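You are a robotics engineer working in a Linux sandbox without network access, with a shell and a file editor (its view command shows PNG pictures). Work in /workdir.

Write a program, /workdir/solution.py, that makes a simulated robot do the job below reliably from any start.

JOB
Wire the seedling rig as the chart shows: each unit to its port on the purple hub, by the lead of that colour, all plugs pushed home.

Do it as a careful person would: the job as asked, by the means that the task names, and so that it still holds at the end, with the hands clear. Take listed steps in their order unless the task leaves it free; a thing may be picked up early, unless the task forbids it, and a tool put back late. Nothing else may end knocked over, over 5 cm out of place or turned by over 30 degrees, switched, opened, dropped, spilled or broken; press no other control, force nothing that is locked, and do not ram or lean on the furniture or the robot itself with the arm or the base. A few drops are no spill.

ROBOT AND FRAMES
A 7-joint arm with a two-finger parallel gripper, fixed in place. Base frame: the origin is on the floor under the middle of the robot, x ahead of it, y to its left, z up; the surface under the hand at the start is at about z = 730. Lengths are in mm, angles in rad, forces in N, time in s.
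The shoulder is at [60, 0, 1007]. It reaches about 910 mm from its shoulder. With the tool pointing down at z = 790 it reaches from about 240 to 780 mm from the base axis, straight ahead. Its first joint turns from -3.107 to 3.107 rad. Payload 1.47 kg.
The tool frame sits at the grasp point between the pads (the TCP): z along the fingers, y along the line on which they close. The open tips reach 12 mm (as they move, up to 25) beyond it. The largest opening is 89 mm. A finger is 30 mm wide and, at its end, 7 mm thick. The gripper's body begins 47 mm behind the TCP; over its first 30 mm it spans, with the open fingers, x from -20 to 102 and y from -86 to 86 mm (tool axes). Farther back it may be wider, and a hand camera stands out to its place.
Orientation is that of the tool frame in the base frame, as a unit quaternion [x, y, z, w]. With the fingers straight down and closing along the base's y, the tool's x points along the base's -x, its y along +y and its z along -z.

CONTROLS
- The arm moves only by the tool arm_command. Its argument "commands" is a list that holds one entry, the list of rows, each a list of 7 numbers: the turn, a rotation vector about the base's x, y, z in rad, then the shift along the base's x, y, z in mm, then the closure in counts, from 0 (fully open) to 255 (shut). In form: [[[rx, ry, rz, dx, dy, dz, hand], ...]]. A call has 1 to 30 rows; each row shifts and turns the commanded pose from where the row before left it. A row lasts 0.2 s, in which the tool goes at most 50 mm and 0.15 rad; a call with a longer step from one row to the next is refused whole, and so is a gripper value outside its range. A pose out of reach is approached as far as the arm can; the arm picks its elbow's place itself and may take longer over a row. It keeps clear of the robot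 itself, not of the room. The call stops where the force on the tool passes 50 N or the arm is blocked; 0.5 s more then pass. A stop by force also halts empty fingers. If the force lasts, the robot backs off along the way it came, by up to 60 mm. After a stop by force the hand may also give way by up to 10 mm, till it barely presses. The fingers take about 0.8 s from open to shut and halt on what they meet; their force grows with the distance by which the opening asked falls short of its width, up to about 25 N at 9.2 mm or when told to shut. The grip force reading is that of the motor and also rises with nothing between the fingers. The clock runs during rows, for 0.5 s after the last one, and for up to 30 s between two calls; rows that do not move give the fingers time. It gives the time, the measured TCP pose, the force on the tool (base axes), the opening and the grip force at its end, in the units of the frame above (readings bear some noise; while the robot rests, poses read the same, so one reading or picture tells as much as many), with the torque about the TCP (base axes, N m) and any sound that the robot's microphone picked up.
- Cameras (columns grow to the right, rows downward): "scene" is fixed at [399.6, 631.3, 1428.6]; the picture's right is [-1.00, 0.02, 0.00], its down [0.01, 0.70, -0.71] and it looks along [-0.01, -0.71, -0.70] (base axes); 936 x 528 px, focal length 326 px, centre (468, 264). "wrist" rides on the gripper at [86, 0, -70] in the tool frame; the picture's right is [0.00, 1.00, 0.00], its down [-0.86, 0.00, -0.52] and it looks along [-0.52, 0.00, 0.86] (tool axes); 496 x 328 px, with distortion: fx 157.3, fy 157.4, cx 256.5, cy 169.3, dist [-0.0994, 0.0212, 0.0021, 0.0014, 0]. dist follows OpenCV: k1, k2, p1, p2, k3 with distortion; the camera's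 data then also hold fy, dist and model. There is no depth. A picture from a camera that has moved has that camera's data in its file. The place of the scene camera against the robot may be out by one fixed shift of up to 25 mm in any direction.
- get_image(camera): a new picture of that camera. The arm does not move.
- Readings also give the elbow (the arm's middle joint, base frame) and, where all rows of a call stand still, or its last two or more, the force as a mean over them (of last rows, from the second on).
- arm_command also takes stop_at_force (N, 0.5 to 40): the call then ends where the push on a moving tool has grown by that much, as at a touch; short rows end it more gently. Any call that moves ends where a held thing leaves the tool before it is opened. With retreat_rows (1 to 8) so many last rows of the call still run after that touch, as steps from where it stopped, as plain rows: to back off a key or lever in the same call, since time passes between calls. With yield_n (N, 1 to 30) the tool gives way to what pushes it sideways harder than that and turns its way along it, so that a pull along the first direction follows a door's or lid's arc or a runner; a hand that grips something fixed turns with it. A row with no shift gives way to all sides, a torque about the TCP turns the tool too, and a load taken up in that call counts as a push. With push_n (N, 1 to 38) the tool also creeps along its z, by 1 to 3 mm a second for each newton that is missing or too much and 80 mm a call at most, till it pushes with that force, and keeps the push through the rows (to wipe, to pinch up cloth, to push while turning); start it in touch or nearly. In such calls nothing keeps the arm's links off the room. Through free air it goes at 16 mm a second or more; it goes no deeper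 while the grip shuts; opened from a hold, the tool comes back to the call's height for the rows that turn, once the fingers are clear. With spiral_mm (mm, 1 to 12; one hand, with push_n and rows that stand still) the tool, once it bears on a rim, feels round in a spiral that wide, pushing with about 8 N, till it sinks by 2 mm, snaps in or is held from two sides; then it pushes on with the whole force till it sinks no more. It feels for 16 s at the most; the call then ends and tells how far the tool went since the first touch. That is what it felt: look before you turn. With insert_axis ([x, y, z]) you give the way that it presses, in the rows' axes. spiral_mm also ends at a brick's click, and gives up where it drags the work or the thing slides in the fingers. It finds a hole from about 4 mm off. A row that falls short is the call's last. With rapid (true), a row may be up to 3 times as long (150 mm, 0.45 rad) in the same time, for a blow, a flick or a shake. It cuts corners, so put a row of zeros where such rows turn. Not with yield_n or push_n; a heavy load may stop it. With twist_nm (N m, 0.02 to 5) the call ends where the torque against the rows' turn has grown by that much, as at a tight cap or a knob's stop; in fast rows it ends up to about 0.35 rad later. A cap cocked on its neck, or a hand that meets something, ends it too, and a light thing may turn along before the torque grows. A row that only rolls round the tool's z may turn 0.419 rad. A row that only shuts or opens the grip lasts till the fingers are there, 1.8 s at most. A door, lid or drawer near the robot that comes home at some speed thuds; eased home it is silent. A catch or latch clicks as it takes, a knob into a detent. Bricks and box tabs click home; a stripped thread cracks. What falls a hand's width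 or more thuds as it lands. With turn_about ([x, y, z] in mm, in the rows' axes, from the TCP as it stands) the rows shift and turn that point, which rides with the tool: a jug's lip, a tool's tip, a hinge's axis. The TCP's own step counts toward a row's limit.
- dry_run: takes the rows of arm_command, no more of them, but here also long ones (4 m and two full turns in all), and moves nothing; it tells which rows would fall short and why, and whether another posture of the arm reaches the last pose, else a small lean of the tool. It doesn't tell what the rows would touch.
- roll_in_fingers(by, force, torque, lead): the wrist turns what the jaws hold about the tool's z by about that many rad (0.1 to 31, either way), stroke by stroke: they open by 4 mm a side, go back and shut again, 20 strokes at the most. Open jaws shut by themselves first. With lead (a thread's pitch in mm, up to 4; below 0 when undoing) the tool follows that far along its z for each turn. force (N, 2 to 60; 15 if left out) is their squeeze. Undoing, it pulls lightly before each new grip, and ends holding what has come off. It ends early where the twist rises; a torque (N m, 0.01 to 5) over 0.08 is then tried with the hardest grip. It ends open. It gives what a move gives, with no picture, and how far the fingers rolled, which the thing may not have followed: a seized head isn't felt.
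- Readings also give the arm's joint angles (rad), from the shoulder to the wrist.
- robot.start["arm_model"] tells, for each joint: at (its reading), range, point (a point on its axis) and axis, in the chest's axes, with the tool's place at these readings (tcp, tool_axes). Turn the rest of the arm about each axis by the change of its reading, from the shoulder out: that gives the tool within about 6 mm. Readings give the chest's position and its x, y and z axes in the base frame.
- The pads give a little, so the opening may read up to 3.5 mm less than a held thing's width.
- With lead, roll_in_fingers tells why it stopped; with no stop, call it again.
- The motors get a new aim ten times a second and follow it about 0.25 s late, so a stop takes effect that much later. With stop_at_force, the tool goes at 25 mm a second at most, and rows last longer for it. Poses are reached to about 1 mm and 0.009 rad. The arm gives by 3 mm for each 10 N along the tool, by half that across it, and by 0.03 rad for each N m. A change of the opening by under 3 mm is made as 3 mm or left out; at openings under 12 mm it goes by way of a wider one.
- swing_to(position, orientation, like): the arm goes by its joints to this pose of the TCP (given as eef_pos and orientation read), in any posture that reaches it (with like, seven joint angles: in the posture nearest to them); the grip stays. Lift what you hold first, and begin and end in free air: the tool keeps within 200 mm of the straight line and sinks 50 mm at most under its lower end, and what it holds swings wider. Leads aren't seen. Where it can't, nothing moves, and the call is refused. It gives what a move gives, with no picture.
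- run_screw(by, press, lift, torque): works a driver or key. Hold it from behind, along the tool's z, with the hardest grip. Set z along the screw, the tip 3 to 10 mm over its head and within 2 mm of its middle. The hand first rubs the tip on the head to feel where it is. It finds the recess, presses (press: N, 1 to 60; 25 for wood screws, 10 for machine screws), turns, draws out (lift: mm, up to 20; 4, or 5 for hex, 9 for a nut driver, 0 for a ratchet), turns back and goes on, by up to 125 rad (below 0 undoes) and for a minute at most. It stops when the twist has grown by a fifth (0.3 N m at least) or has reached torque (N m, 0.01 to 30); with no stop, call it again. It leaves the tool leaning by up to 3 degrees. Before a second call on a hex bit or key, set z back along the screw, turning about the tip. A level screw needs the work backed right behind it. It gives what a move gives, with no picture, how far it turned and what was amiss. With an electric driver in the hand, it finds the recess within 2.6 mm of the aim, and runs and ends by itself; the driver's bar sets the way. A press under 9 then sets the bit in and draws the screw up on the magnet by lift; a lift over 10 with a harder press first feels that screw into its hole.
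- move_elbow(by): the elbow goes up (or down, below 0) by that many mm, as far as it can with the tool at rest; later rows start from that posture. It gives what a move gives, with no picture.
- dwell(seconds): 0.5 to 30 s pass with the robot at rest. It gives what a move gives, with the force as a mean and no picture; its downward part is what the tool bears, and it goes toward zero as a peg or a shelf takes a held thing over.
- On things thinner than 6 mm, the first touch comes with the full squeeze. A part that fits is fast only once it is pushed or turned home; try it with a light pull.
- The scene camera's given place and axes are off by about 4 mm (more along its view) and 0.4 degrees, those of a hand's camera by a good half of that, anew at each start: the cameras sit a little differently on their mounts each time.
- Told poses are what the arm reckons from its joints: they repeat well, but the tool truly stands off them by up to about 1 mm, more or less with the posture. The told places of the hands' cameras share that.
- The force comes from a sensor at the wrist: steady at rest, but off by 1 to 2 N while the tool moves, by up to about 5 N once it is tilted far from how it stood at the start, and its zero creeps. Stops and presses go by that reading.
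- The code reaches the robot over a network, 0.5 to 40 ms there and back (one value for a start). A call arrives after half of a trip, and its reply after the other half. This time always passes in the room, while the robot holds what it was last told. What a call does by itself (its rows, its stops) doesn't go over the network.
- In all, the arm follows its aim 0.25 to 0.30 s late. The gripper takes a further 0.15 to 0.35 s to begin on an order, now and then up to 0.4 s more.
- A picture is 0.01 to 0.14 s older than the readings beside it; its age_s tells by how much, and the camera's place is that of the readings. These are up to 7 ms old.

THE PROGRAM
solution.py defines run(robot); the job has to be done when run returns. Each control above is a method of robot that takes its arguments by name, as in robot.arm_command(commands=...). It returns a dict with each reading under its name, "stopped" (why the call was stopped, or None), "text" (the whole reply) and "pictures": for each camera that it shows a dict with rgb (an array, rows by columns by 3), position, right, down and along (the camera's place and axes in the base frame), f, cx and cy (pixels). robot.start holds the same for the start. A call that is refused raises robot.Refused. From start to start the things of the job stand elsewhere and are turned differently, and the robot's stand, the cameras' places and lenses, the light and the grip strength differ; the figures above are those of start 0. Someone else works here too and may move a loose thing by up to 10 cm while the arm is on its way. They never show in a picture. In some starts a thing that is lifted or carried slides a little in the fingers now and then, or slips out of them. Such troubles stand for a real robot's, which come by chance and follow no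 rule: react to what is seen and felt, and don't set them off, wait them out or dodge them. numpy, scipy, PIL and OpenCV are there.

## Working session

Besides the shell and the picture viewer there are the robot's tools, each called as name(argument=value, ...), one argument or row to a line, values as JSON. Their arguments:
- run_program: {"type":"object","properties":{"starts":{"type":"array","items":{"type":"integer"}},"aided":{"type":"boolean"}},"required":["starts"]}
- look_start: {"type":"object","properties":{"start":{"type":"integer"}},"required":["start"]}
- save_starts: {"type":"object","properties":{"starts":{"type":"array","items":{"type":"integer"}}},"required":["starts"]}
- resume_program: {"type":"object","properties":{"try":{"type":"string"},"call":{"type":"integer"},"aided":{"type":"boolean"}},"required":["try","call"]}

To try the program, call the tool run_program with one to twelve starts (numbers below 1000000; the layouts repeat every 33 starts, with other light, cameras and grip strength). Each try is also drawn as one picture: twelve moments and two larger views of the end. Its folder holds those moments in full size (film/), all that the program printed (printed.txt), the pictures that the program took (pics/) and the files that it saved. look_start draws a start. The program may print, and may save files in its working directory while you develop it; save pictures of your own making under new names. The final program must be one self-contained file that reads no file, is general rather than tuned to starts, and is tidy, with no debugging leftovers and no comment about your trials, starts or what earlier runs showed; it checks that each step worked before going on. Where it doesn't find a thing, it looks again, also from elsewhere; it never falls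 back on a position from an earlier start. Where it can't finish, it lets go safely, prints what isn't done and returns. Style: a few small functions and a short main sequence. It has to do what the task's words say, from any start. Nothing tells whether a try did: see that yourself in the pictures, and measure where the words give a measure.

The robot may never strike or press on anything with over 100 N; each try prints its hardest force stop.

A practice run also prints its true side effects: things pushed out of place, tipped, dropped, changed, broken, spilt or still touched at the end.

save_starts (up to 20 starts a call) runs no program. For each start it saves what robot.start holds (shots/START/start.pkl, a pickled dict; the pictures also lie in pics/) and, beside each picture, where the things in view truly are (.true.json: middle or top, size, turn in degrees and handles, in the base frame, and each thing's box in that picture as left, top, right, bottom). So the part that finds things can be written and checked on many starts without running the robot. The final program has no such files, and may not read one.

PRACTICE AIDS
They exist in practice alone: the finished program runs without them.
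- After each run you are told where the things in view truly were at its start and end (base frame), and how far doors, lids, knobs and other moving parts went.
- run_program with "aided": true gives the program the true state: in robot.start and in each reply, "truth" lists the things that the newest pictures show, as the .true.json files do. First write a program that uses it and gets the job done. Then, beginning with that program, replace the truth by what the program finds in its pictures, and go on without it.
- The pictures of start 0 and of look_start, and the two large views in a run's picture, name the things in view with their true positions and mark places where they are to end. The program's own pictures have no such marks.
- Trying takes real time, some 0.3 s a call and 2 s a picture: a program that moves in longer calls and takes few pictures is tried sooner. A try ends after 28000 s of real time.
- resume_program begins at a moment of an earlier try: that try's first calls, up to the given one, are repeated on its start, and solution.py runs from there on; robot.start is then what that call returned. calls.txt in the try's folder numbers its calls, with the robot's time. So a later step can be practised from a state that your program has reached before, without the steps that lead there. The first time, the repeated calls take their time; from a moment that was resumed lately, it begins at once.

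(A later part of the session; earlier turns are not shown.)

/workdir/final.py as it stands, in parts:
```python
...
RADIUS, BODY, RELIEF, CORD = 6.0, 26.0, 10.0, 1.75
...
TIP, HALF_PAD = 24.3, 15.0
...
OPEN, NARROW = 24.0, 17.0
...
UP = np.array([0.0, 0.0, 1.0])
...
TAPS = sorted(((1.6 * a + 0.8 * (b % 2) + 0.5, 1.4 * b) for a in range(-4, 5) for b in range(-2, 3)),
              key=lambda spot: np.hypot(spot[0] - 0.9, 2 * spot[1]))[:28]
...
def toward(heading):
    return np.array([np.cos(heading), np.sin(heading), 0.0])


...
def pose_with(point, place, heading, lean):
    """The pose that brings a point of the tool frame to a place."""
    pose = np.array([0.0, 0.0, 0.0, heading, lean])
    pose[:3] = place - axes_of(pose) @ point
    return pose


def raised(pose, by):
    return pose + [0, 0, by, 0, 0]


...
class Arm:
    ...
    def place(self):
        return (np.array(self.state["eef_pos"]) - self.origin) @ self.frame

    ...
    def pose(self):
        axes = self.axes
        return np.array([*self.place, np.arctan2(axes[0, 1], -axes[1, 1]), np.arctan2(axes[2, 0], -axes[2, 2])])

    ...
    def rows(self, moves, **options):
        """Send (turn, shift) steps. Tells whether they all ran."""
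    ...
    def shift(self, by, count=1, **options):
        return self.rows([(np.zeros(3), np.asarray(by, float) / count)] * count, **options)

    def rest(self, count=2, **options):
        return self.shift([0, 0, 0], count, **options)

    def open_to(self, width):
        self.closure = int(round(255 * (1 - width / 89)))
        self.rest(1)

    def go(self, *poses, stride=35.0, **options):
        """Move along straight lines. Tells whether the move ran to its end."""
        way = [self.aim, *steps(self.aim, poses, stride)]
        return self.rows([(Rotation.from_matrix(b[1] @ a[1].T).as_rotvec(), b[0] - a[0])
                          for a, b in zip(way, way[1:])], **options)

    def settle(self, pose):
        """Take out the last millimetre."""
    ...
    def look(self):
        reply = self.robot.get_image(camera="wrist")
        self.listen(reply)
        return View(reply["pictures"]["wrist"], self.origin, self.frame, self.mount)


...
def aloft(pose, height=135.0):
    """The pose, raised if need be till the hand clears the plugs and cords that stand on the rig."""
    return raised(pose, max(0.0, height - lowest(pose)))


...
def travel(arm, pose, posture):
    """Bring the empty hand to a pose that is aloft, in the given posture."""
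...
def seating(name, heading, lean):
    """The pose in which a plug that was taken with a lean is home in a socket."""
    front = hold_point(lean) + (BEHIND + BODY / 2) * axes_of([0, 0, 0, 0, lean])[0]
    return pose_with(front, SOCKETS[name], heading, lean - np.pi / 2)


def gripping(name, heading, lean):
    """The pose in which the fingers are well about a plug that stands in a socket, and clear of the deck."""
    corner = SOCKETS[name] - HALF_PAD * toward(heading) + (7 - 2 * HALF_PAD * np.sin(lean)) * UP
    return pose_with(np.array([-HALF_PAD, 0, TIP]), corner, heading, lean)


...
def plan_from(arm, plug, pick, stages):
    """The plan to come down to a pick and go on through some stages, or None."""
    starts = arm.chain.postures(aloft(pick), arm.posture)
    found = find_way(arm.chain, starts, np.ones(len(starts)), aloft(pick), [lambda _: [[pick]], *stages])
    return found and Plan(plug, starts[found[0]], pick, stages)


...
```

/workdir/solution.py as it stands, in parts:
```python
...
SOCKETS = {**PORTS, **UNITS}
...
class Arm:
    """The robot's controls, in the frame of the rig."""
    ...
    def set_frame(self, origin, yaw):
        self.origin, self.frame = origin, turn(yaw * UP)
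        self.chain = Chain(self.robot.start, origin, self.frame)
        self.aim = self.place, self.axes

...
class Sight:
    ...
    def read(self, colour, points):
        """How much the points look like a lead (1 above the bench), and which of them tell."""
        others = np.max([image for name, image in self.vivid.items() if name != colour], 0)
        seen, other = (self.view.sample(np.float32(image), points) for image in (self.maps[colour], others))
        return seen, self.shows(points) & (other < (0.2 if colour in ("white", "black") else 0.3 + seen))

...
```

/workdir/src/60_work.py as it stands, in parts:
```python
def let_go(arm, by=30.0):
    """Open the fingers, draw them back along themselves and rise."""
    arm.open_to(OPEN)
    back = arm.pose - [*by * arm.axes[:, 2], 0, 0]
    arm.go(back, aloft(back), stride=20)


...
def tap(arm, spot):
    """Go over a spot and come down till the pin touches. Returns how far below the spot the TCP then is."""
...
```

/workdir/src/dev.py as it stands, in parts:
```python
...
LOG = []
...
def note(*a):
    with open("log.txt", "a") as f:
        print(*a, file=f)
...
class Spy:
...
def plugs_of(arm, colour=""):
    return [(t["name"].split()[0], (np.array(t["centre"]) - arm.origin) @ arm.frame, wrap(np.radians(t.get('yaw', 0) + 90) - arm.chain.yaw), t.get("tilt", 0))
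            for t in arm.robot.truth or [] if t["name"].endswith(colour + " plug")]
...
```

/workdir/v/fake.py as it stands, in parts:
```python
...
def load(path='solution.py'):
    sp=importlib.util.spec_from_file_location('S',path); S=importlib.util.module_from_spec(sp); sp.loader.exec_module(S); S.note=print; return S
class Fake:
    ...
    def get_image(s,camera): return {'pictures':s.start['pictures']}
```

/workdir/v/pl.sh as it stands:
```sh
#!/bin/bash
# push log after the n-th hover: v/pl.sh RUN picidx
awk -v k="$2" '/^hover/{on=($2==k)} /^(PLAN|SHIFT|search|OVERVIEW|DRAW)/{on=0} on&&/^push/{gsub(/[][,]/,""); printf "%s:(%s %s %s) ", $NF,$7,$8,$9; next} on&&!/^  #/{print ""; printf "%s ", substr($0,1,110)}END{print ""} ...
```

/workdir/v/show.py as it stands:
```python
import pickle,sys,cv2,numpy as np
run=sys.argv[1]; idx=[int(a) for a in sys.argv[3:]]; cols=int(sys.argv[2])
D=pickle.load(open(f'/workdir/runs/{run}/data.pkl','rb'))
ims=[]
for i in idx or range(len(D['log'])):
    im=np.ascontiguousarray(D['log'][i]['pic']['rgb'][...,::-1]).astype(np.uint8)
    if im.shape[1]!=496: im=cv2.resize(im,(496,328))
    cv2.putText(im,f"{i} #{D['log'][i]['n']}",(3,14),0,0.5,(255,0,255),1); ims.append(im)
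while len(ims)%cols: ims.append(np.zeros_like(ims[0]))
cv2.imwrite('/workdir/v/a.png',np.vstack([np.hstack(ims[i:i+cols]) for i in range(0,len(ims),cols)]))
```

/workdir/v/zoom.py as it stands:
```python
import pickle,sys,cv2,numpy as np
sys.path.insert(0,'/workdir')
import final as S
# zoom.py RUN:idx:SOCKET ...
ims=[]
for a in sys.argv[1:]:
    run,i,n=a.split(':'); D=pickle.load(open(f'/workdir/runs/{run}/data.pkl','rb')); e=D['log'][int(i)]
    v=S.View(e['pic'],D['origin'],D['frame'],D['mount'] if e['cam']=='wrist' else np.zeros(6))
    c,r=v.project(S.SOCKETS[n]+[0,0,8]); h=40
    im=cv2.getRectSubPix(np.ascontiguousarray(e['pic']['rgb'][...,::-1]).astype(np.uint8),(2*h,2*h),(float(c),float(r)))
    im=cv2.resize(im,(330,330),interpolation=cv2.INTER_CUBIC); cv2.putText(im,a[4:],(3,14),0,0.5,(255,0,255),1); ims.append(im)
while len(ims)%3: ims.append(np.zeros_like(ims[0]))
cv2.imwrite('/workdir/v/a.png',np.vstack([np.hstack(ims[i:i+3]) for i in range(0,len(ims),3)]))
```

```bash
cd /workdir; cat > v/mk.py <<'E'
# mk.py RUN CLOSURE exp.py : solution.py for resume_program
import pickle,sys,glob,numpy as np
run,closure,exp=sys.argv[1:4]
D=pickle.load(open(f'/workdir/runs/{run}/data.pkl','rb'))
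st=pickle.load(open(f"/workdir/shots/{int(run.split('start')[1])%33}/start.pkl",'rb'))
parts=[open(f).read().strip('\n') for f in sorted(glob.glob('/workdir/src/[0-9]*.py'))]
yaw=float(np.arctan2(D['frame'][1,0],D['frame'][0,0]))
tail=f'''
def run(robot):
    spy = Spy(robot)
    spy.start = dict(robot.start)
    spy.start.setdefault("arm_model", {st['arm_model']!r}); spy.start.setdefault("chest position", {st['chest position']!r})
    arm = Arm(spy)
    arm.set_frame(np.array({D['origin'].tolist()!r}), {yaw!r})
    arm.mount, arm.tint, arm.closure = np.array({D['mount'].tolist()!r}), np.array({np.array(D['tint']).tolist()!r}), {closure}
    try:
        experiment(arm)
    except Exception:
        note(traceback.format_exc()); print(traceback.format_exc()[-600:])
    pickle.dump(dict(log=LOG, origin=arm.origin, frame=arm.frame, mount=arm.mount, tint=arm.tint), open("data.pkl", "wb"))
def seat(arm, name):
    t = arm.robot.get_image(camera="scene")["truth"]
    return [(n, np.round(c - SOCKETS[name], 1).tolist(), tl) for n, c, h, tl in plugs_of(arm) if np.linalg.norm((c - SOCKETS[name])[:2]) < 12]
'''
open('/workdir/solution.py','w').write('\n\n\n'.join(parts+[open('/workdir/src/dev.py').read(),tail,open(exp).read()]))
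E
grep -n -A42 "^MEND D" runs/016_start3/log.txt | grep -v "^[0-9]*-push" | head -32 | cut -c1-170; head -3 runs/016_start3/calls.txt; sed -n '955,965p' runs/016_start3/calls.txt | cut -c1-150; python - <<'E'
import pickle
s=pickle.load(open('/workdir/shots/3/start.pkl','rb')); print(s.keys()); print(type(s['arm_model']), s['chest position'])
E
```

```text
1506:MEND D
1507-  #939 swing   t 1122.7 real 1936 [452.9, 329.6, 889.2] F [0.1, 0.0, 0.0] w 23.6 q [0.6, 0.23, 0.11, 1.99, -0.03, 0.92, -0.05]  
1508-  #940 arm_c 2  t 1123.6 real 1936 [452.7, 329.7, 846.4] F [0.1, 0.1, 0.2] w 23.6 q [0.6, 0.29, 0.11, 2.04, -0.04, 0.81, -0.05]  
1509-  #941 arm_c 1 {'stop_at_force': 12} t 1124.8 real 1938 [452.6, 329.6, 828.3] F [0.2, -0.1, 0.2] w 23.6 q [0.6, 0.33, 0.1, 2.05, -0.05, 0.77, -0.04]  
1510-  #942 arm_c 3  t 1126.0 real 1938 [452.6, 329.7, 828.5] F [0.22, 0.01, 0.07] w 23.6 q [0.6, 0.33, 0.1, 2.05, -0.05, 0.77, -0.04]  
1511-  #943 arm_c 1  t 1127.1 real 1940 [452.6, 329.6, 828.4] F [0.28, -0.01, 0.07] w 6.8 q [0.6, 0.33, 0.1, 2.05, -0.05, 0.77, -0.04]  
1512-press D 6.8 [0.0, -0.1, 0.0]
1514-  #944 arm_c 1  t 1127.8 real 1943 [452.7, 329.7, 828.4] F [-0.2, -0.7, 2.3] w 6.8 q [0.6, 0.33, 0.1, 2.05, -0.05, 0.77, -0.04]  
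1516-  #945 arm_c 1  t 1128.6 real 1945 [452.8, 329.7, 828.4] F [-0.7, 0.1, 5.2] w 6.8 q [0.6, 0.33, 0.11, 2.05, -0.05, 0.76, -0.04]  
1518-  #946 arm_c 1  t 1129.3 real 1947 [452.7, 329.7, 828.4] F [-0.2, -0.5, 6.8] w 6.8 q [0.6, 0.33, 0.1, 2.05, -0.05, 0.76, -0.04]  
1520-  #947 arm_c 1  t 1130.1 real 1949 [452.7, 329.8, 828.4] F [-0.5, -1.0, 8.4] w 6.8 q [0.6, 0.33, 0.1, 2.05, -0.05, 0.76, -0.04]  
1522-  #948 arm_c 1  t 1130.8 real 1952 [453.0, 330.1, 828.1] F [-0.8, -0.2, 10.9] w 6.8 q [0.6, 0.33, 0.11, 2.05, -0.05, 0.76, -0.04]  
1524-  #949 arm_c 1  t 1131.5 real 1954 [453.1, 330.2, 828.1] F [-0.4, -0.9, 12.2] w 6.8 q [0.6, 0.33, 0.1, 2.06, -0.05, 0.75, -0.04]  
1526-  #950 arm_c 1  t 1132.3 real 1956 [453.2, 330.2, 827.7] F [-0.5, -0.4, 13.4] w 6.8 q [0.6, 0.33, 0.11, 2.06, -0.05, 0.75, -0.04]  
1528-  #951 arm_c 1  t 1133.0 real 1959 [453.1, 330.4, 827.4] F [-0.9, -0.6, 15.0] w 6.8 q [0.6, 0.33, 0.11, 2.06, -0.05, 0.75, -0.04]  
1530-  #952 arm_c 1  t 1133.7 real 1961 [453.3, 330.6, 827.3] F [-1.7, -1.3, 17.1] w 6.8 q [0.6, 0.33, 0.11, 2.06, -0.05, 0.75, -0.04]  
1532-  #953 arm_c 1  t 1134.5 real 1963 [452.9, 330.0, 826.0] F [0.3, 0.2, 14.1] w 6.8 q [0.6, 0.33, 0.11, 2.06, -0.05, 0.74, -0.04]  
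1534-  #954 arm_c 1  t 1135.2 real 1965 [452.9, 330.0, 826.0] F [0.3, 0.0, 16.2] w 6.8 q [0.6, 0.33, 0.11, 2.07, -0.05, 0.74, -0.04]  
1536-  #955 arm_c 1  t 1136.0 real 1967 [452.7, 330.0, 825.3] F [0.2, -0.1, 16.8] w 6.8 q [0.6, 0.33, 0.11, 2.07, -0.05, 0.73, -0.04]  
1538-  #956 arm_c 1  t 1136.7 real 1970 [453.5, 330.1, 824.7] F [0.6, 0.0, 18.0] w 6.8 q [0.6, 0.33, 0.11, 2.07, -0.05, 0.73, -0.04] snap 
1539-EVENT #956 snap 
1541-  #957 arm_c 1  t 1137.4 real 1972 [452.4, 328.8, 824.9] F [1.7, 1.1, 8.8] w 6.8 q [0.59, 0.32, 0.11, 2.07, -0.05, 0.74, -0.04]  
1542-  #958 arm_c 1  t 1138.2 real 1974 [452.2, 328.6, 825.3] F [2.2, 1.5, 4.8] w 6.8 q [0.6, 0.32, 0.11, 2.07, -0.05, 0.74, -0.04]  
1543-  #959 arm_c 1  t 1138.9 real 1977 [451.9, 328.5, 826.3] F [2.1, 1.3, 3.9] w 6.8 q [0.6, 0.32, 0.11, 2.07, -0.05, 0.74, -0.04]  
1544-  #960 arm_c 1  t 1139.6 real 1979 [452.0, 328.6, 826.3] F [1.6, 1.0, 3.2] w 6.8 q [0.6, 0.32, 0.11, 2.06, -0.05, 0.75, -0.04]  
1545-  #961 arm_c 1  t 1141.0 real 1982 [451.0, 327.6, 824.2] F [0.62, 0.41, 1.3] w 23.9 q [0.6, 0.33, 0.11, 2.06, -0.05, 0.75, -0.04]  
1546-  #962 arm_c 4  t 1142.3 real 1983 [450.9, 327.6, 889.1] F [0.1, 0.2, 0.1] w 23.9 q [0.59, 0.22, 0.12, 2.0, -0.03, 0.92, -0.05]  
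1547-  #963 swing   t 1144.8 real 1986 [128.2, 374.6, 894.6] F [0.0, 0.2, 0.2] w 23.9 q [1.35, -0.3, 0.09, 2.62, -0.16, 0.67, 0.78]  
1548-  #964 pic wrist 72 
--
1918:MEND D
1919-  #1204 swing   t 1450.7 real 2415 [452.2, 329.6, 889.3] F [0.1, 0.2, 0.0] w 23.9 q [0.6, 0.23, 0.1, 1.99, -0.03, 0.93, -0.05]  
1 1.8 s arm_command
2 5.6 s swing_to
3 5.6 s get_image
955 1136.0 s arm_command
956 1136.7 s arm_command
957 1137.4 s arm_command
958 1138.2 s arm_command
959 1138.9 s arm_command
960 1139.6 s arm_command
961 1141.0 s arm_command
962 1142.3 s arm_command
963 1144.8 s swing_to
964 1144.8 s get_image
965 1147.6 s swing_to
dict_keys(['stopped', 'text', 'clock', 'eef_pos', 'orientation', 'ft_force', 'moment', 'grip_width', 'grip_force', 'joint angles', 'elbow', 'chest position', 'chest axes', 'pictures', 'arm_model'])
<class 'dict'> [-0.1, -0.2, 1007.0]
```

```bash
cd /workdir; python v/show.py 016_start7 3 14 15 16 17 18 79;  cp v/a.png v/b.png; python v/show.py 016_start31 3 29 30 31 32 33 71; python - <<'E'
import cv2,numpy as np
cv2.imwrite('/workdir/v/a.png',np.vstack([cv2.imread('/workdir/v/b.png'),cv2.imread('/workdir/v/a.png')]))
E
grep -n -B2 -A6 "^MEND SOIL" runs/016_start7/log.txt | head -12 | cut -c1-120; grep -A40 "^MEND B" runs/016_start31/log.txt | grep -v ^push | tail -14 | cut -c1-120
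```

```text
477-  #290 arm_c 1  t 310.0 real 414 [363.3, 460.1, 801.5] F [0.14, 0.21, 0.08] w 23.4 q [0.96, 0.37, 0.01, 2.19, -1.4, 
478-  #291 arm_c 6  t 311.8 real 415 [348.8, 452.1, 893.7] F [0.0, 0.0, -0.5] w 23.4 q [0.89, 0.1, 0.13, 2.3, -0.94, 0.3
479:MEND SOIL
480-  #292 arm_c 1  t 312.6 real 415 [348.8, 452.4, 893.5] F [0.03, -0.01, -0.45] w 23.4 q [0.89, 0.11, 0.13, 2.3, -0.94
481-  #293 arm_c 3  t 313.8 real 416 [334.9, 444.5, 917.7] F [0.2, 0.0, -0.4] w 23.4 q [0.9, 0.01, 0.16, 2.34, -0.83, 0.
482-  #294 swing   t 315.9 real 418 [417.6, 227.3, 924.7] F [-0.4, 0.3, -0.5] w 23.4 q [0.39, -0.21, 0.13, 2.44, 0.2, 0.
483-  #295 pic wrist 18 
484-OVERVIEW red 18
485-  #296 swing   t 318.0 real 419 [585.2, 47.1, 894.2] F [-0.5, 0.0, -0.1] w 23.4 q [0.14, 0.15, -0.07, 2.14, 0.08, 0.
--
503-  #309 arm_c 1  t 341.9 real 447 [492.6, 35.5, 759.5] F [-1.06, -0.5, -0.61] w 24.1 q [0.98, 0.71, -0.96, 2.05, 0.61
504-  #310 arm_c 8  t 344.1 real 449 [495.1, 36.2, 893.5] F [-0.7, -0.2, -0.8] w 24.1 q [1.15, 0.47, -1.19, 1.96, 0.37, 
  #479 arm_c 1  t 547.1 real 828 [320.6, 392.5, 826.5] F [-0.3, -0.7, 15.3] w 7.2 q [0.72, 0.22, 0.27, 2.23, -0.09, 0.7,
  #480 arm_c 1  t 547.9 real 830 [320.3, 392.4, 822.5] F [1.5, 0.2, 10.7] w 7.2 q [0.72, 0.22, 0.27, 2.23, -0.1, 0.69, 0
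EVENT #480 snap 
  #481 arm_c 1  t 548.7 real 832 [320.0, 391.8, 822.4] F [2.2, 3.1, 3.2] w 7.2 q [0.72, 0.22, 0.27, 2.23, -0.09, 0.69, 0
  #482 arm_c 1  t 549.4 real 834 [319.9, 391.4, 822.5] F [2.3, 3.0, 1.6] w 7.2 q [0.72, 0.22, 0.27, 2.23, -0.09, 0.69, 0
  #483 arm_c 1  t 550.2 real 836 [319.8, 391.5, 822.5] F [2.9, 2.2, 0.7] w 7.2 q [0.72, 0.22, 0.27, 2.23, -0.09, 0.69, 0
  #484 arm_c 1  t 551.0 real 837 [319.8, 391.5, 822.5] F [2.5, 1.6, 1.8] w 7.2 q [0.72, 0.22, 0.27, 2.23, -0.09, 0.7, 0.
  #485 arm_c 1  t 552.2 real 839 [319.0, 390.7, 821.4] F [1.12, 0.3, 0.47] w 24.0 q [0.72, 0.22, 0.27, 2.23, -0.09, 0.69
  #486 arm_c 4  t 553.5 real 840 [318.8, 390.1, 889.7] F [0.5, -0.3, -0.3] w 24.0 q [0.7, 0.09, 0.29, 2.17, -0.04, 0.88,
  #487 swing   t 555.3 real 841 [24.6, 415.7, 894.1] F [0.7, -0.1, -0.2] w 24.0 q [1.58, -0.19, 0.11, 2.53, -0.1, 0.62, 
  #488 pic wrist 33 
search green 33 [-130.0, 326.0] ['(-96.5,287.0,6 h1.88 s0.96)'] T(-97,289,6 t90)
PLAN green TANK (-96.5,287.0,6 h1.88 s0.96) lean 52 mess 0.0 land 0
  #489 swing   t 559.1 real 845 [111.1, 471.8, 892.1] F [0.7, -0.2, -1.4] w 24.0 q [1.01, 0.65, -0.03, 1.78, -2.1, -1.17
```

View /workdir/v/a.png

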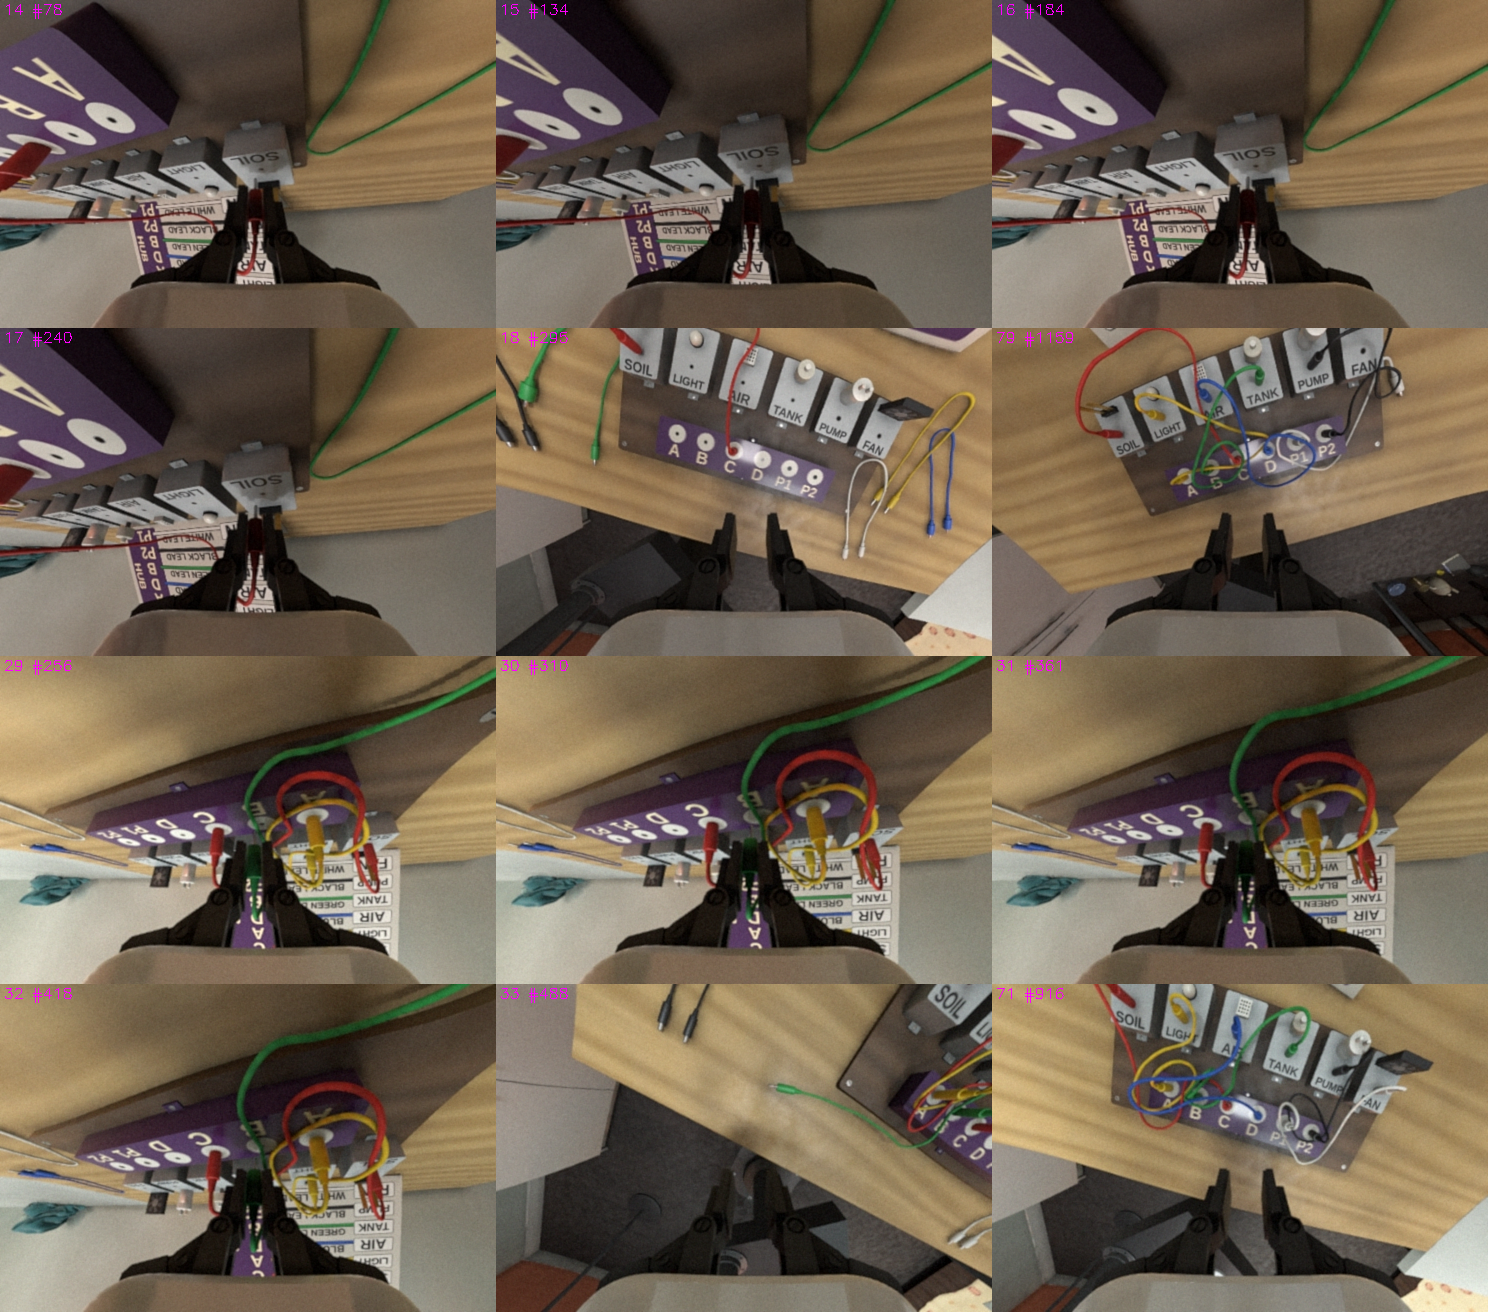

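```bash
cd /workdir; awk '/^hover 23/{on=1} on&&/nudge/{exit} on' runs/016_start3/log.txt | grep -v ^push | tail -8 | cut -c1-130; cat > v/e1.py <<'E'
def height(arm, name, w=10.5):
    over = pose_with(TIP * UP, SOCKETS[name] + (BODY + 10) * UP, arm.pose[3], 0.0)
    arm.open_to(OPEN); arm.go(over, stop_at_force=8); arm.settle(over); arm.open_to(w)
    arm.shift(-14 * UP, 14, stop_at_force=3)
    h = arm.place[2] - (over[2] - 10)
    print("  height", round(h, 1), "w", arm.width, np.round(arm.force, 1), np.round(arm.place - over[:3], 1))
    arm.shift(6 * UP)
def rake(arm, name, heading, sign):
    arm.open_to(NARROW)
    at = lambda a, z: pose_with(TIP * UP, SOCKETS[name] + sign * a * toward(heading) + z * UP, heading, 0.0)
    arm.go(at(0, 45)); arm.go(at(-25, 45)); arm.go(at(-25, 10), stop_at_force=5)
    arm.shift(-13 * UP, 13, stop_at_force=3)
    touch = arm.place[2] - at(0, 0)[2]
    arm.shift(1.2 * UP)
    ok = arm.shift(35 * sign * toward(heading), 9, stop_at_force=10)
    print("rake", round(heading, 1), sign, "touch", round(touch, 1), ok, np.round(arm.force, 1), np.round(arm.place - at(0, 0)[:3], 1), seat(arm, name))
    arm.look()
    arm.shift(10 * UP); arm.go(at(0, 45))
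def experiment(arm):
    name = "A"
    print(seat(arm, name))
    let_go(arm)
    for heading in (0.0, np.pi / 2):
        home = gripping(name, heading, 0.0)
        plan = plan_from(arm, None, home, [])
        travel(arm, aloft(home), plan.posture); arm.go(raised(home, 45)); arm.look()
        height(arm, name)
        for sign in (1, -1):
            rake(arm, name, heading, sign)
            height(arm, name)
        let_go(arm)
E
python v/mk.py 016_start3 255 v/e1.py
```

```text
  #216 arm_c 1  t 280.8 real 399 [354.0, 401.8, 805.0] F [0.4, 1.3, 17.3] w 12.0 q [1.51, 0.28, -0.53, 2.36, 1.67, 0.3, 1.26]  
  #217 arm_c 1  t 281.5 real 400 [354.4, 402.2, 804.4] F [-0.9, 1.2, 18.8] w 12.0 q [1.5, 0.29, -0.53, 2.35, 1.68, 0.3, 1.25] snap
EVENT #217 snap 
  #218 arm_c 1  t 282.2 real 402 [353.7, 401.7, 804.6] F [2.5, 3.3, 7.3] w 12.0 q [1.51, 0.28, -0.53, 2.36, 1.65, 0.29, 1.29]  
  #219 arm_c 1  t 283.0 real 403 [353.7, 401.2, 804.8] F [1.8, 2.9, 4.3] w 12.0 q [1.51, 0.28, -0.53, 2.36, 1.63, 0.29, 1.3]  
  #220 arm_c 1  t 283.7 real 404 [353.8, 401.5, 806.6] F [1.4, 1.5, 3.9] w 12.0 q [1.51, 0.28, -0.53, 2.36, 1.6, 0.29, 1.32]  
  #221 arm_c 1  t 284.5 real 406 [353.8, 401.5, 806.7] F [2.1, 2.3, 1.3] w 12.0 q [1.51, 0.28, -0.53, 2.36, 1.6, 0.28, 1.33]  
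  #222 arm_c 1  t 285.2 real 407 [354.2, 401.4, 806.7] F [-1.8, 2.0, 2.6] w 12.0 q [1.5, 0.28, -0.53, 2.36, 1.58, 0.3, 1.34]  
```

resume_program(
  try="016_start3",
  call=221,
  aided=true,
)

```text
start 3: the program ran to its end; ended at 394 s after 99 calls; force stops 0; side effects: none; picture: runs/017_start3/film.png
truly, at the start (base frame, mm): red lead middle [240.0, 573.0, 733.0]; red plug middle [174.0, 473.0, 736.0], turned 158.0 degrees; red plug middle [206.0, 452.0, 736.0], turned 156.0 degrees; yellow lead middle [618.0, 121.0, 732.0]; yellow plug middle [498.0, 96.0, 736.0], turned 111.0 degrees; yellow plug middle [511.0, 60.0, 736.0], turned 111.0 degrees; blue lead middle [826.0, 28.0, 734.0]; blue plug middle [701.0, 8.0, 736.0], turned 106.0 degrees; blue plug middle [719.0, -25.0, 736.0], turned 103.0 degrees; green lead middle [162.0, 574.0, 734.0]; green plug middle [54.0, 509.0, 736.0], turned 128.0 degrees; green plug middle [81.0, 485.0, 736.0], turned 129.0 degrees; black lead middle [127.0, 708.0, 732.0]; black plug middle [58.0, 608.0, 736.0], turned 155.0 degrees; black plug middle [93.0, 591.0, 736.0], turned 155.0 degrees; white lead middle [739.0, 4.0, 732.0]
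truly, at the end (base frame, mm): red lead middle [391.0, 447.0, 788.0]; red plug middle [374.0, 537.0, 781.0], turned -2.0 degrees; red plug middle [421.0, 361.0, 781.0], turned 103.0 degrees; yellow lead middle [358.0, 375.0, 762.0]; yellow plug middle [359.0, 422.0, 784.0], turned 171.0 degrees; yellow plug middle [447.0, 245.0, 736.0], turned 42.0 degrees; blue lead middle [826.0, 28.0, 734.0]; blue plug middle [701.0, 8.0, 736.0], turned 106.0 degrees; blue plug middle [719.0, -25.0, 736.0], turned 103.0 degrees; green lead middle [257.0, 472.0, 748.0]; green plug middle [137.0, 489.0, 736.0], turned 92.0 degrees; green plug middle [136.0, 475.0, 736.0], turned 82.0 degrees; black lead middle [127.0, 708.0, 732.0]; black plug middle [58.0, 608.0, 736.0], turned 155.0 degrees; black plug middle [93.0, 591.0, 736.0], turned 155.0 degrees; white lead middle [739.0, 4.0, 732.0]
[('yellow', [-1.2, 0.2, 14.0], 0)]
  height 2.5 w 10.4 [-0.1  0.3  0.3] [ 0.4  0.1 -7.5]
rake 0.0 1 touch 5.5 True [-0.2  0.2  0.8] [10.3 -1.5  6.9] [('yellow', [-1.2, 0.2, 14.0], 1)]
  height 2.2 w 10.8 [-0.2 -0.1  0.3] [ 0.   0.5 -7.8]
rake 0.0 -1 touch 4.0 True [ 1.8 -0.5  2.6] [-9.2  0.6  6.3] [('yellow', [-1.2, 0.2, 14.0], 1)]
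  height 1.9 w 10.8 [-0.4  0.2  0.4] [ 0.2  0.3 -8.1]
  height 5.4 w 11.2 [-0.   0.4  0.7] [ 0.2  0.3 -4.6]
rake 1.6 1 touch 3.8 True [ 0.  -1.7  0.7] [0.4 9.9 4.9] [('yellow', [-0.5, 0.9, 14.0], 3)]
  height 3.7 w 11.2 [-0.2  0.1  0.6] [ 0.4  0.6 -6.3]
rake 1.6 -1 touch 5.4 True [0.8 1.8 1.8] [ -0.4 -10.5   5.9] [('yellow', [-1.2, -1.2, 14.0], 3)]
  height 4.2 w 10.8 [0.3 0.5 0.6] [ 0.1 -0.3 -5.8]
```

```bash
cd /workdir; python - <<'E'
import pickle
D=pickle.load(open('runs/017_start3/data.pkl','rb')); print([(i,e['cam']) for i,e in enumerate(D['log'])])
E
python v/zoom.py 017_start3:1:A 017_start3:3:A 017_start3:5:A 017_start3:6:A 017_start3:8:A 017_start3:10:A; cp v/a.png v/b.png; python v/show.py 017_start3 2 1 6
```

```text
[(0, 'scene'), (1, 'wrist'), (2, 'scene'), (3, 'wrist'), (4, 'scene'), (5, 'wrist'), (6, 'wrist'), (7, 'scene'), (8, 'wrist'), (9, 'scene'), (10, 'wrist')]
```

View /workdir/v/b.png

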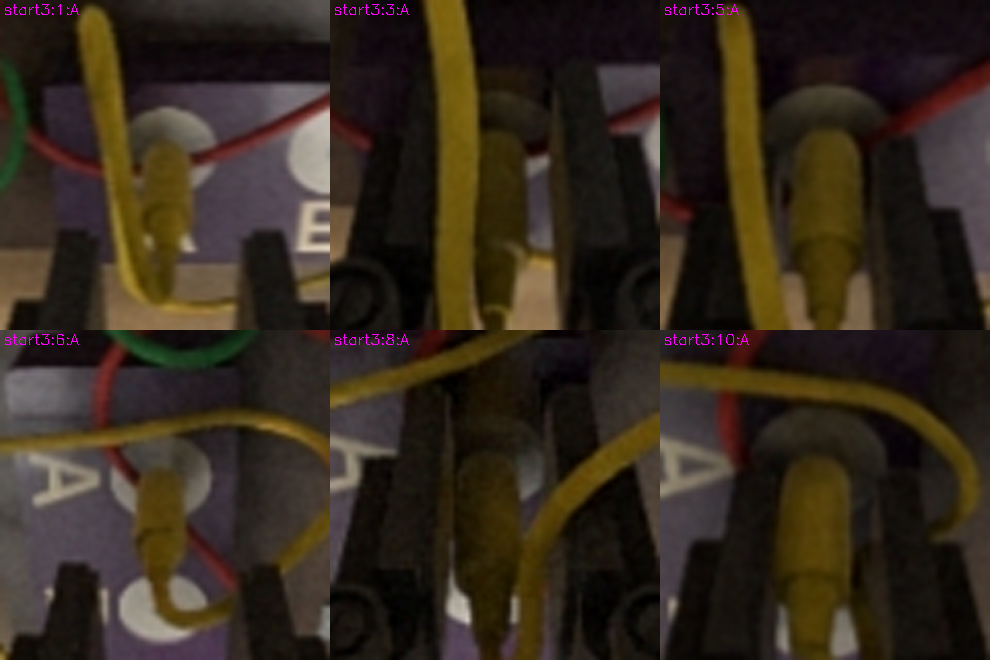

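View /workdir/v/a.png

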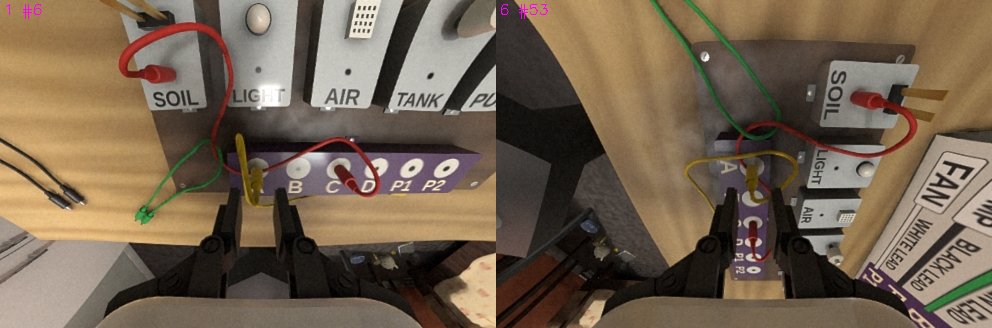

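```bash
cd /workdir; grep -A1 -B1 "13 {'stop" runs/017_start3/log.txt | cut -c1-260 | sed -E 's/q \[[^]]*\]//; s/t [0-9.]+ real [0-9]+//'; python v/show.py 017_start3 2 3 5 8 10
```

```text
  #18 arm_c 2 {'stop_at_force': 5}  [342.4, 405.6, 804.6] F [0.1, 0.2, -0.1] w 16.3   
  #19 arm_c 13 {'stop_at_force': 3}  [342.7, 405.7, 799.8] F [-0.3, 0.1, 1.5] w 16.3   stopped in row 8: the force on the tool changed by as much as was asked; the commanded pose now lies on the ro
  #20 arm_c 1   [342.4, 405.7, 800.9] F [0.0, 0.2, 0.0] w 16.3   
--
  #35 arm_c 2 {'stop_at_force': 5}  [377.9, 440.7, 804.5] F [0.0, 0.3, -0.2] w 16.3   
  #36 arm_c 13 {'stop_at_force': 3}  [378.3, 441.1, 798.3] F [-0.1, 0.0, 1.2] w 16.3   stopped in row 9: the force on the tool changed by as much as was asked; the commanded pose now lies on the ro
  #37 arm_c 1   [378.2, 440.8, 799.2] F [0.1, 0.1, 0.1] w 16.3   
--
  #65 arm_c 2 {'stop_at_force': 5}  [377.4, 405.6, 804.1] F [0.0, 0.4, -0.1] w 16.7   
  #66 arm_c 13 {'stop_at_force': 3}  [377.8, 406.5, 798.1] F [-0.4, 0.1, 0.8] w 16.7   stopped in row 9: the force on the tool changed by as much as was asked; the commanded pose now lies on the ro
  #67 arm_c 1   [377.4, 405.4, 799.1] F [-0.1, 0.4, -0.1] w 16.7   
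--
  #84 arm_c 2 {'stop_at_force': 5}  [342.9, 441.1, 805.2] F [0.4, 0.2, 2.0] w 17.3   
  #85 arm_c 13 {'stop_at_force': 3}  [343.1, 441.6, 799.7] F [0.4, -0.2, 2.8] w 16.7   stopped in row 10: the force on the tool changed by as much as was asked; the commanded pose now lies on the r
  #86 arm_c 1   [342.9, 440.6, 800.3] F [0.3, 0.2, 2.1] w 17.3   
```

View /workdir/v/a.png

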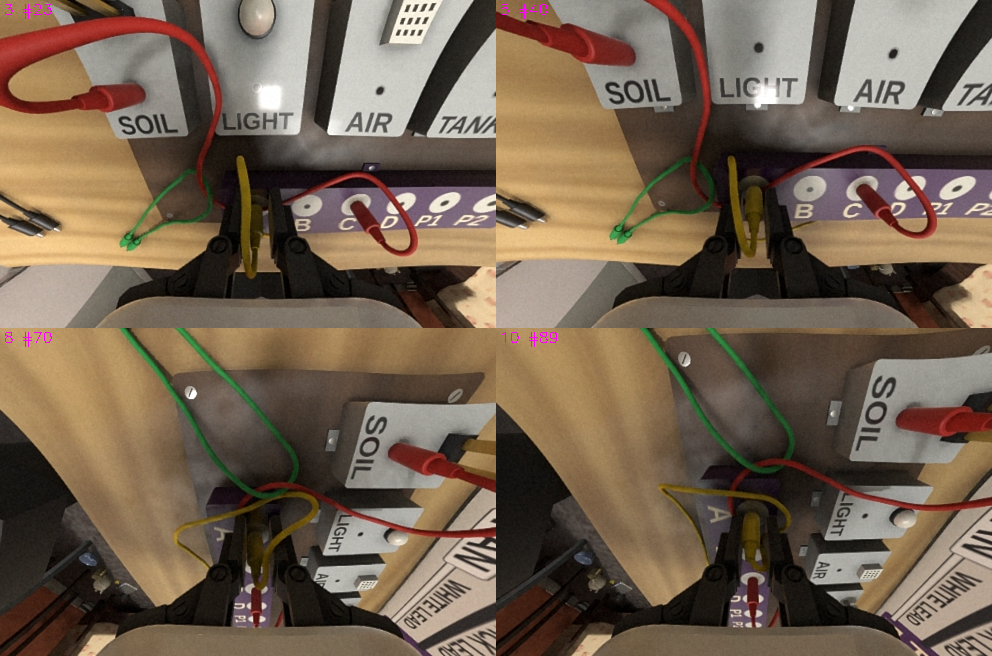

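```bash
cd /workdir; v/pl.sh 016_start7 14 | cut -c1-900; grep "^hover 14" runs/016_start7/log.txt; cat > v/e2.py <<'E'
def moment(arm):
    return np.array(arm.state["moment"]) @ arm.frame
def push2(arm, zero, zm, mouth, force, floor, gain):
    for _ in range(45):
        load = arm.force - zero
        m = moment(arm) - zm + np.cross(arm.place - mouth, load) / 1000
        print(f"{arm.place[2]-floor:.1f} F{np.round(load,1).tolist()} M{np.round(m,3).tolist()} l{np.degrees(arm.pose[4]):.1f}", "SNAP" * arm.snapped)
        if arm.snapped or load[2] > force or arm.place[2] < floor:
            break
        spin = np.clip(gain * m * (1, 1, 0), -0.02, 0.02)
        arm.rows([(spin, np.cross(spin, arm.place - mouth) + [*np.clip(0.2 * load[:2] - 0.15 * arm.outward, -0.8, 0.8), -1.3 if np.linalg.norm(load[:2]) < 2 else -0.5])])
    return load[2]
def experiment(arm):
    name, depth = "SOIL", 14
    pose = arm.pose
    home = seating(name, pose[3], np.radians(58))
    ahead, aside, rim = toward(home[3]), toward(home[3] + np.pi / 2), home[:3] + depth * UP
    arm.rest(3); print(arm.state["text"][:600])
    zm = moment(arm)
    zero, deck, arm.snapped = arm.force, tap(arm, rim + 6.5 * aside), False
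    rim[2] -= deck
    for a, b in TAPS:
        if tap(arm, rim + a * ahead + b * aside) > 0.7:
            push2(arm, zero, zm, SOCKETS[name], 20, rim[2] - depth - 2, 0.2)
            break
    print(seat(arm, name))
E
python v/mk.py 016_start7 255 v/e2.py
```

```text
hover 14 [2.84, -0.56] err(a1.0 b0.1 z1.2 tilt7 dir-0.6) 
tap [0.04, 0.42, -1.55] 
deck 1.6 
tap [-0.48, -0.63, -0.6] 
tap [0.34, -0.4, -1.1] 14.9:(-0.3 -0.0 0.2) 14.7:(-0.1 -1.1 2.2) 14.6:(-1.4 -1.1 4.3) 14.6:(-2.3 -1.2 6.0) 12.7:(-1.4 -1.2 4.9) 12.6:(-0.7 -0.8 5.2) 12.4:(-0.9 -0.9 6.5) 11.9:(0.5 -1.1 7.3) 11.9:(-0.2 -1.3 9.0) 11.9:(-0.2 -1.3 9.0) 11.1:(-0.9 -1.4 10.7) 9.2:(1.2 -0.4 9.5) 9.1:(0.2 -0.7 11.9) 9.1:(-0.6 -0.9 13.6) 8.8:(-1.0 -0.9 15.1) 8.7:(-0.4 -0.3 16.5) 8.2:(-0.1 -0.5 17.1) 7.9:(-0.6 -0.6 19.1) 7.8:(0.1 -0.7 20.5) 
nudge 3.2 
regrip 11.9 6.5:(0.0 0.0 0.0) 6.4:(-1.5 0.8 3.7) 6.4:(-1.1 0.0 4.7) 6.4:(-0.2 0.5 5.6) 6.3:(-0.9 0.2 7.1) 6.0:(-1.7 0.0 8.8) 5.8:(-2.3 -0.2 10.8) 5.7:(-0.5 -0.4 11.6) 5.6:(-1.0 -0.6 13.1) 5.5:(-0.3 -0.1 14.0) 5.3:(-0.7 -0.2 15.5) 4.9:(-1.7 -0.5 17.6) 4.8:(-1.0 0.0 18.6) 4.4:(-2.1 -0.3 21.4) 
hover 14 [2.84, -0.56] err(a1.0 b0.1 z1.2 tilt7 dir-0.6)
```

resume_program(
  try="016_start7",
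  call=77,
  aided=true,
)

```text
start 7: the program ran to its end; ended at 137 s after 28 calls; force stops 0; side effects: seedling red lead a is still touched; picture: runs/018_start7/film.png
truly, at the start (base frame, mm): red lead middle [219.0, 482.0, 733.0]; red plug middle [156.0, 375.0, 736.0], turned 158.0 degrees; red plug middle [192.0, 362.0, 736.0], turned 159.0 degrees; yellow lead middle [738.0, 147.0, 734.0]; yellow plug middle [628.0, 92.0, 736.0], turned 124.0 degrees; yellow plug middle [650.0, 61.0, 736.0], turned 128.0 degrees; blue lead middle [760.0, 67.0, 732.0]; blue plug middle [726.0, -52.0, 736.0], turned 170.0 degrees; blue plug middle [763.0, -56.0, 736.0], turned 175.0 degrees; green lead middle [283.0, 567.0, 732.0]; green plug middle [164.0, 535.0, 736.0], turned 115.0 degrees; green plug middle [180.0, 501.0, 736.0], turned 118.0 degrees; black lead middle [159.0, 598.0, 732.0]; black plug middle [72.0, 514.0, 736.0], turned 143.0 degrees; black plug middle [102.0, 491.0, 736.0], turned 143.0 degrees; white lead middle [592.0, 92.0, 741.0]
truly, at the end (base frame, mm): red lead middle [451.0, 410.0, 817.0]; red plug middle [369.0, 464.0, 790.0], turned 87.0 degrees; red plug middle [421.0, 290.0, 781.0], turned 158.0 degrees; yellow lead middle [738.0, 147.0, 734.0]; yellow plug middle [628.0, 92.0, 736.0], turned 124.0 degrees; yellow plug middle [650.0, 61.0, 736.0], turned 128.0 degrees; blue lead middle [760.0, 67.0, 732.0]; blue plug middle [726.0, -52.0, 736.0], turned 170.0 degrees; blue plug middle [763.0, -56.0, 736.0], turned 175.0 degrees; green lead middle [284.0, 521.0, 732.0]; green plug middle [163.0, 535.0, 736.0], turned 113.0 degrees; green plug middle [188.0, 414.0, 736.0], turned 131.0 degrees;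 black lead middle [159.0, 598.0, 732.0]; black plug middle [72.0, 514.0, 736.0], turned 143.0 degrees; black plug middle [102.0, 491.0, 736.0], turned 143.0 degrees; white lead middle [592.0, 92.0, 741.0]
clock: 113.2
eef_pos: [357.2, 451.7, 822.7]
orientation: [-0.232, 0.933, 0.065, 0.269]
ft_force: [0.2, -0.1, 0.0]
mean force: [0.23, -0.11, -0.09]
moment: [0.0, 0.04, 0.01]
grip_width: 11.9
grip_force: 27.6
joint angles: [1.023, 0.291, -0.047, 2.25, -1.199, 0.262, -1.524]
elbow: [132.0, 113.9, 1271.9]
joints allow a turn about the tool's z of: [6.283, -1.571]
chest position: [0.2, -0.0, 1007.1]
chest axes: [[1.0, 0.0, 0.0], [0.0, 1.0, 0.0], [0.0, 0.0, 1.0]]
15.2 F[-0.2, 0.1, 0.1] M[-0.011, -0.057, 0.009] l-32.1 
14.1 F[-3.1, -1.6, 3.2] M[-0.055, -0.043, -0.016] l-32.8 
14.0 F[0.8, -1.0, 0.1] M[0.009, -0.015, 0.009] l-33.3 
12.8 F[-0.9, -1.2, 2.6] M[-0.02, -0.02, -0.007] l-33.7 
12.6 F[1.5, -0.9, 2.9] M[-0.03, -0.013, 0.002] l-34.1 
11.9 F[-0.9, -0.7, 4.5] M[-0.007, -0.062, 0.002] l-34.7 
11.5 F[-1.6, -1.5, 8.3] M[-0.003, 0.005, 0.008] l-35.5 
11.5 F[-1.4, -1.6, 8.2] M[-0.001, -0.017, 0.008] l-35.4 
11.4 F[-0.3, -0.4, 7.8] M[0.012, 0.009, 0.002] l-35.5 
11.5 F[-0.9, -0.5, 9.5] M[0.012, 0.027, 0.008] l-35.5 
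11.2 F[-2.1, -0.9, 11.2] M[0.005, -0.025, 0.016] l-35.6 
11.0 F[-0.1, -1.0, 11.4] M[0.004, -0.018, 0.026] l-35.9 
10.7 F[-1.4, -0.7, 13.2] M[-0.032, -0.013, -0.013] l-35.7 
10.2 F[-1.6, -1.2, 15.0] M[0.008, 0.034, 0.002] l-36.4 
10.2 F[-0.9, -0.1, 14.6] M[-0.02, 0.015, -0.001] l-36.2 
9.9 F[-1.4, -1.0, 17.2] M[0.006, 0.033, 0.014] l-36.0 
9.7 F[-3.3, -1.0, 18.4] M[-0.007, 0.043, -0.011] l-35.9 
9.5 F[-0.2, 0.0, 16.5] M[-0.023, 0.044, -0.01] l-35.6 
9.3 F[-1.5, 0.5, 18.5] M[-0.038, 0.041, -0.023] l-35.2 
8.8 F[-1.0, -0.3, 19.7] M[0.049, 0.072, 0.034] l-34.7 
8.3 F[-3.3, -0.8, 22.1] M[0.037, 0.066, 0.025] l-33.9 
[]
```

```bash
cd /workdir; python - <<'E'
import pickle,numpy as np,final as S
D=pickle.load(open('runs/018_start7/data.pkl','rb'))
print(D['origin']+D['frame']@S.SOCKETS['SOIL'])
print([t for t in D['log'][-1]['truth'] if 'red' in t['name']])
E
ls runs/018_start7/film; python - <<'E'
import cv2
im=cv2.imread('/workdir/runs/018_start7/film.png'); print(im.shape)
E
```

```text
[372.91056024 467.18324025 769.98400422]
[{'name': 'red lead', 'centre': [451.0, 410.0, 817.0], 'corners': [[421.0, 290.0, 804.0], [515.0, 415.0, 791.0], [500.0, 459.0, 801.0], [362.0, 461.0, 825.0]], 'top_z': 846.0}, {'name': 'red plug', 'centre': [421.0, 290.0, 781.0], 'size': [12.0, 12.0, 50.0], 'yaw': 158.0, 'tilt': 0, 'foot_top_z': [756.0, 806.0]}]
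00_0s.png
01_12s.png
02_25s.png
03_38s.png
04_52s.png
05_65s.png
06_81s.png
07_93s.png
08_108s.png
09_120s.png
10_134s.png
11_137s.png
(1000, 1280, 3)
```

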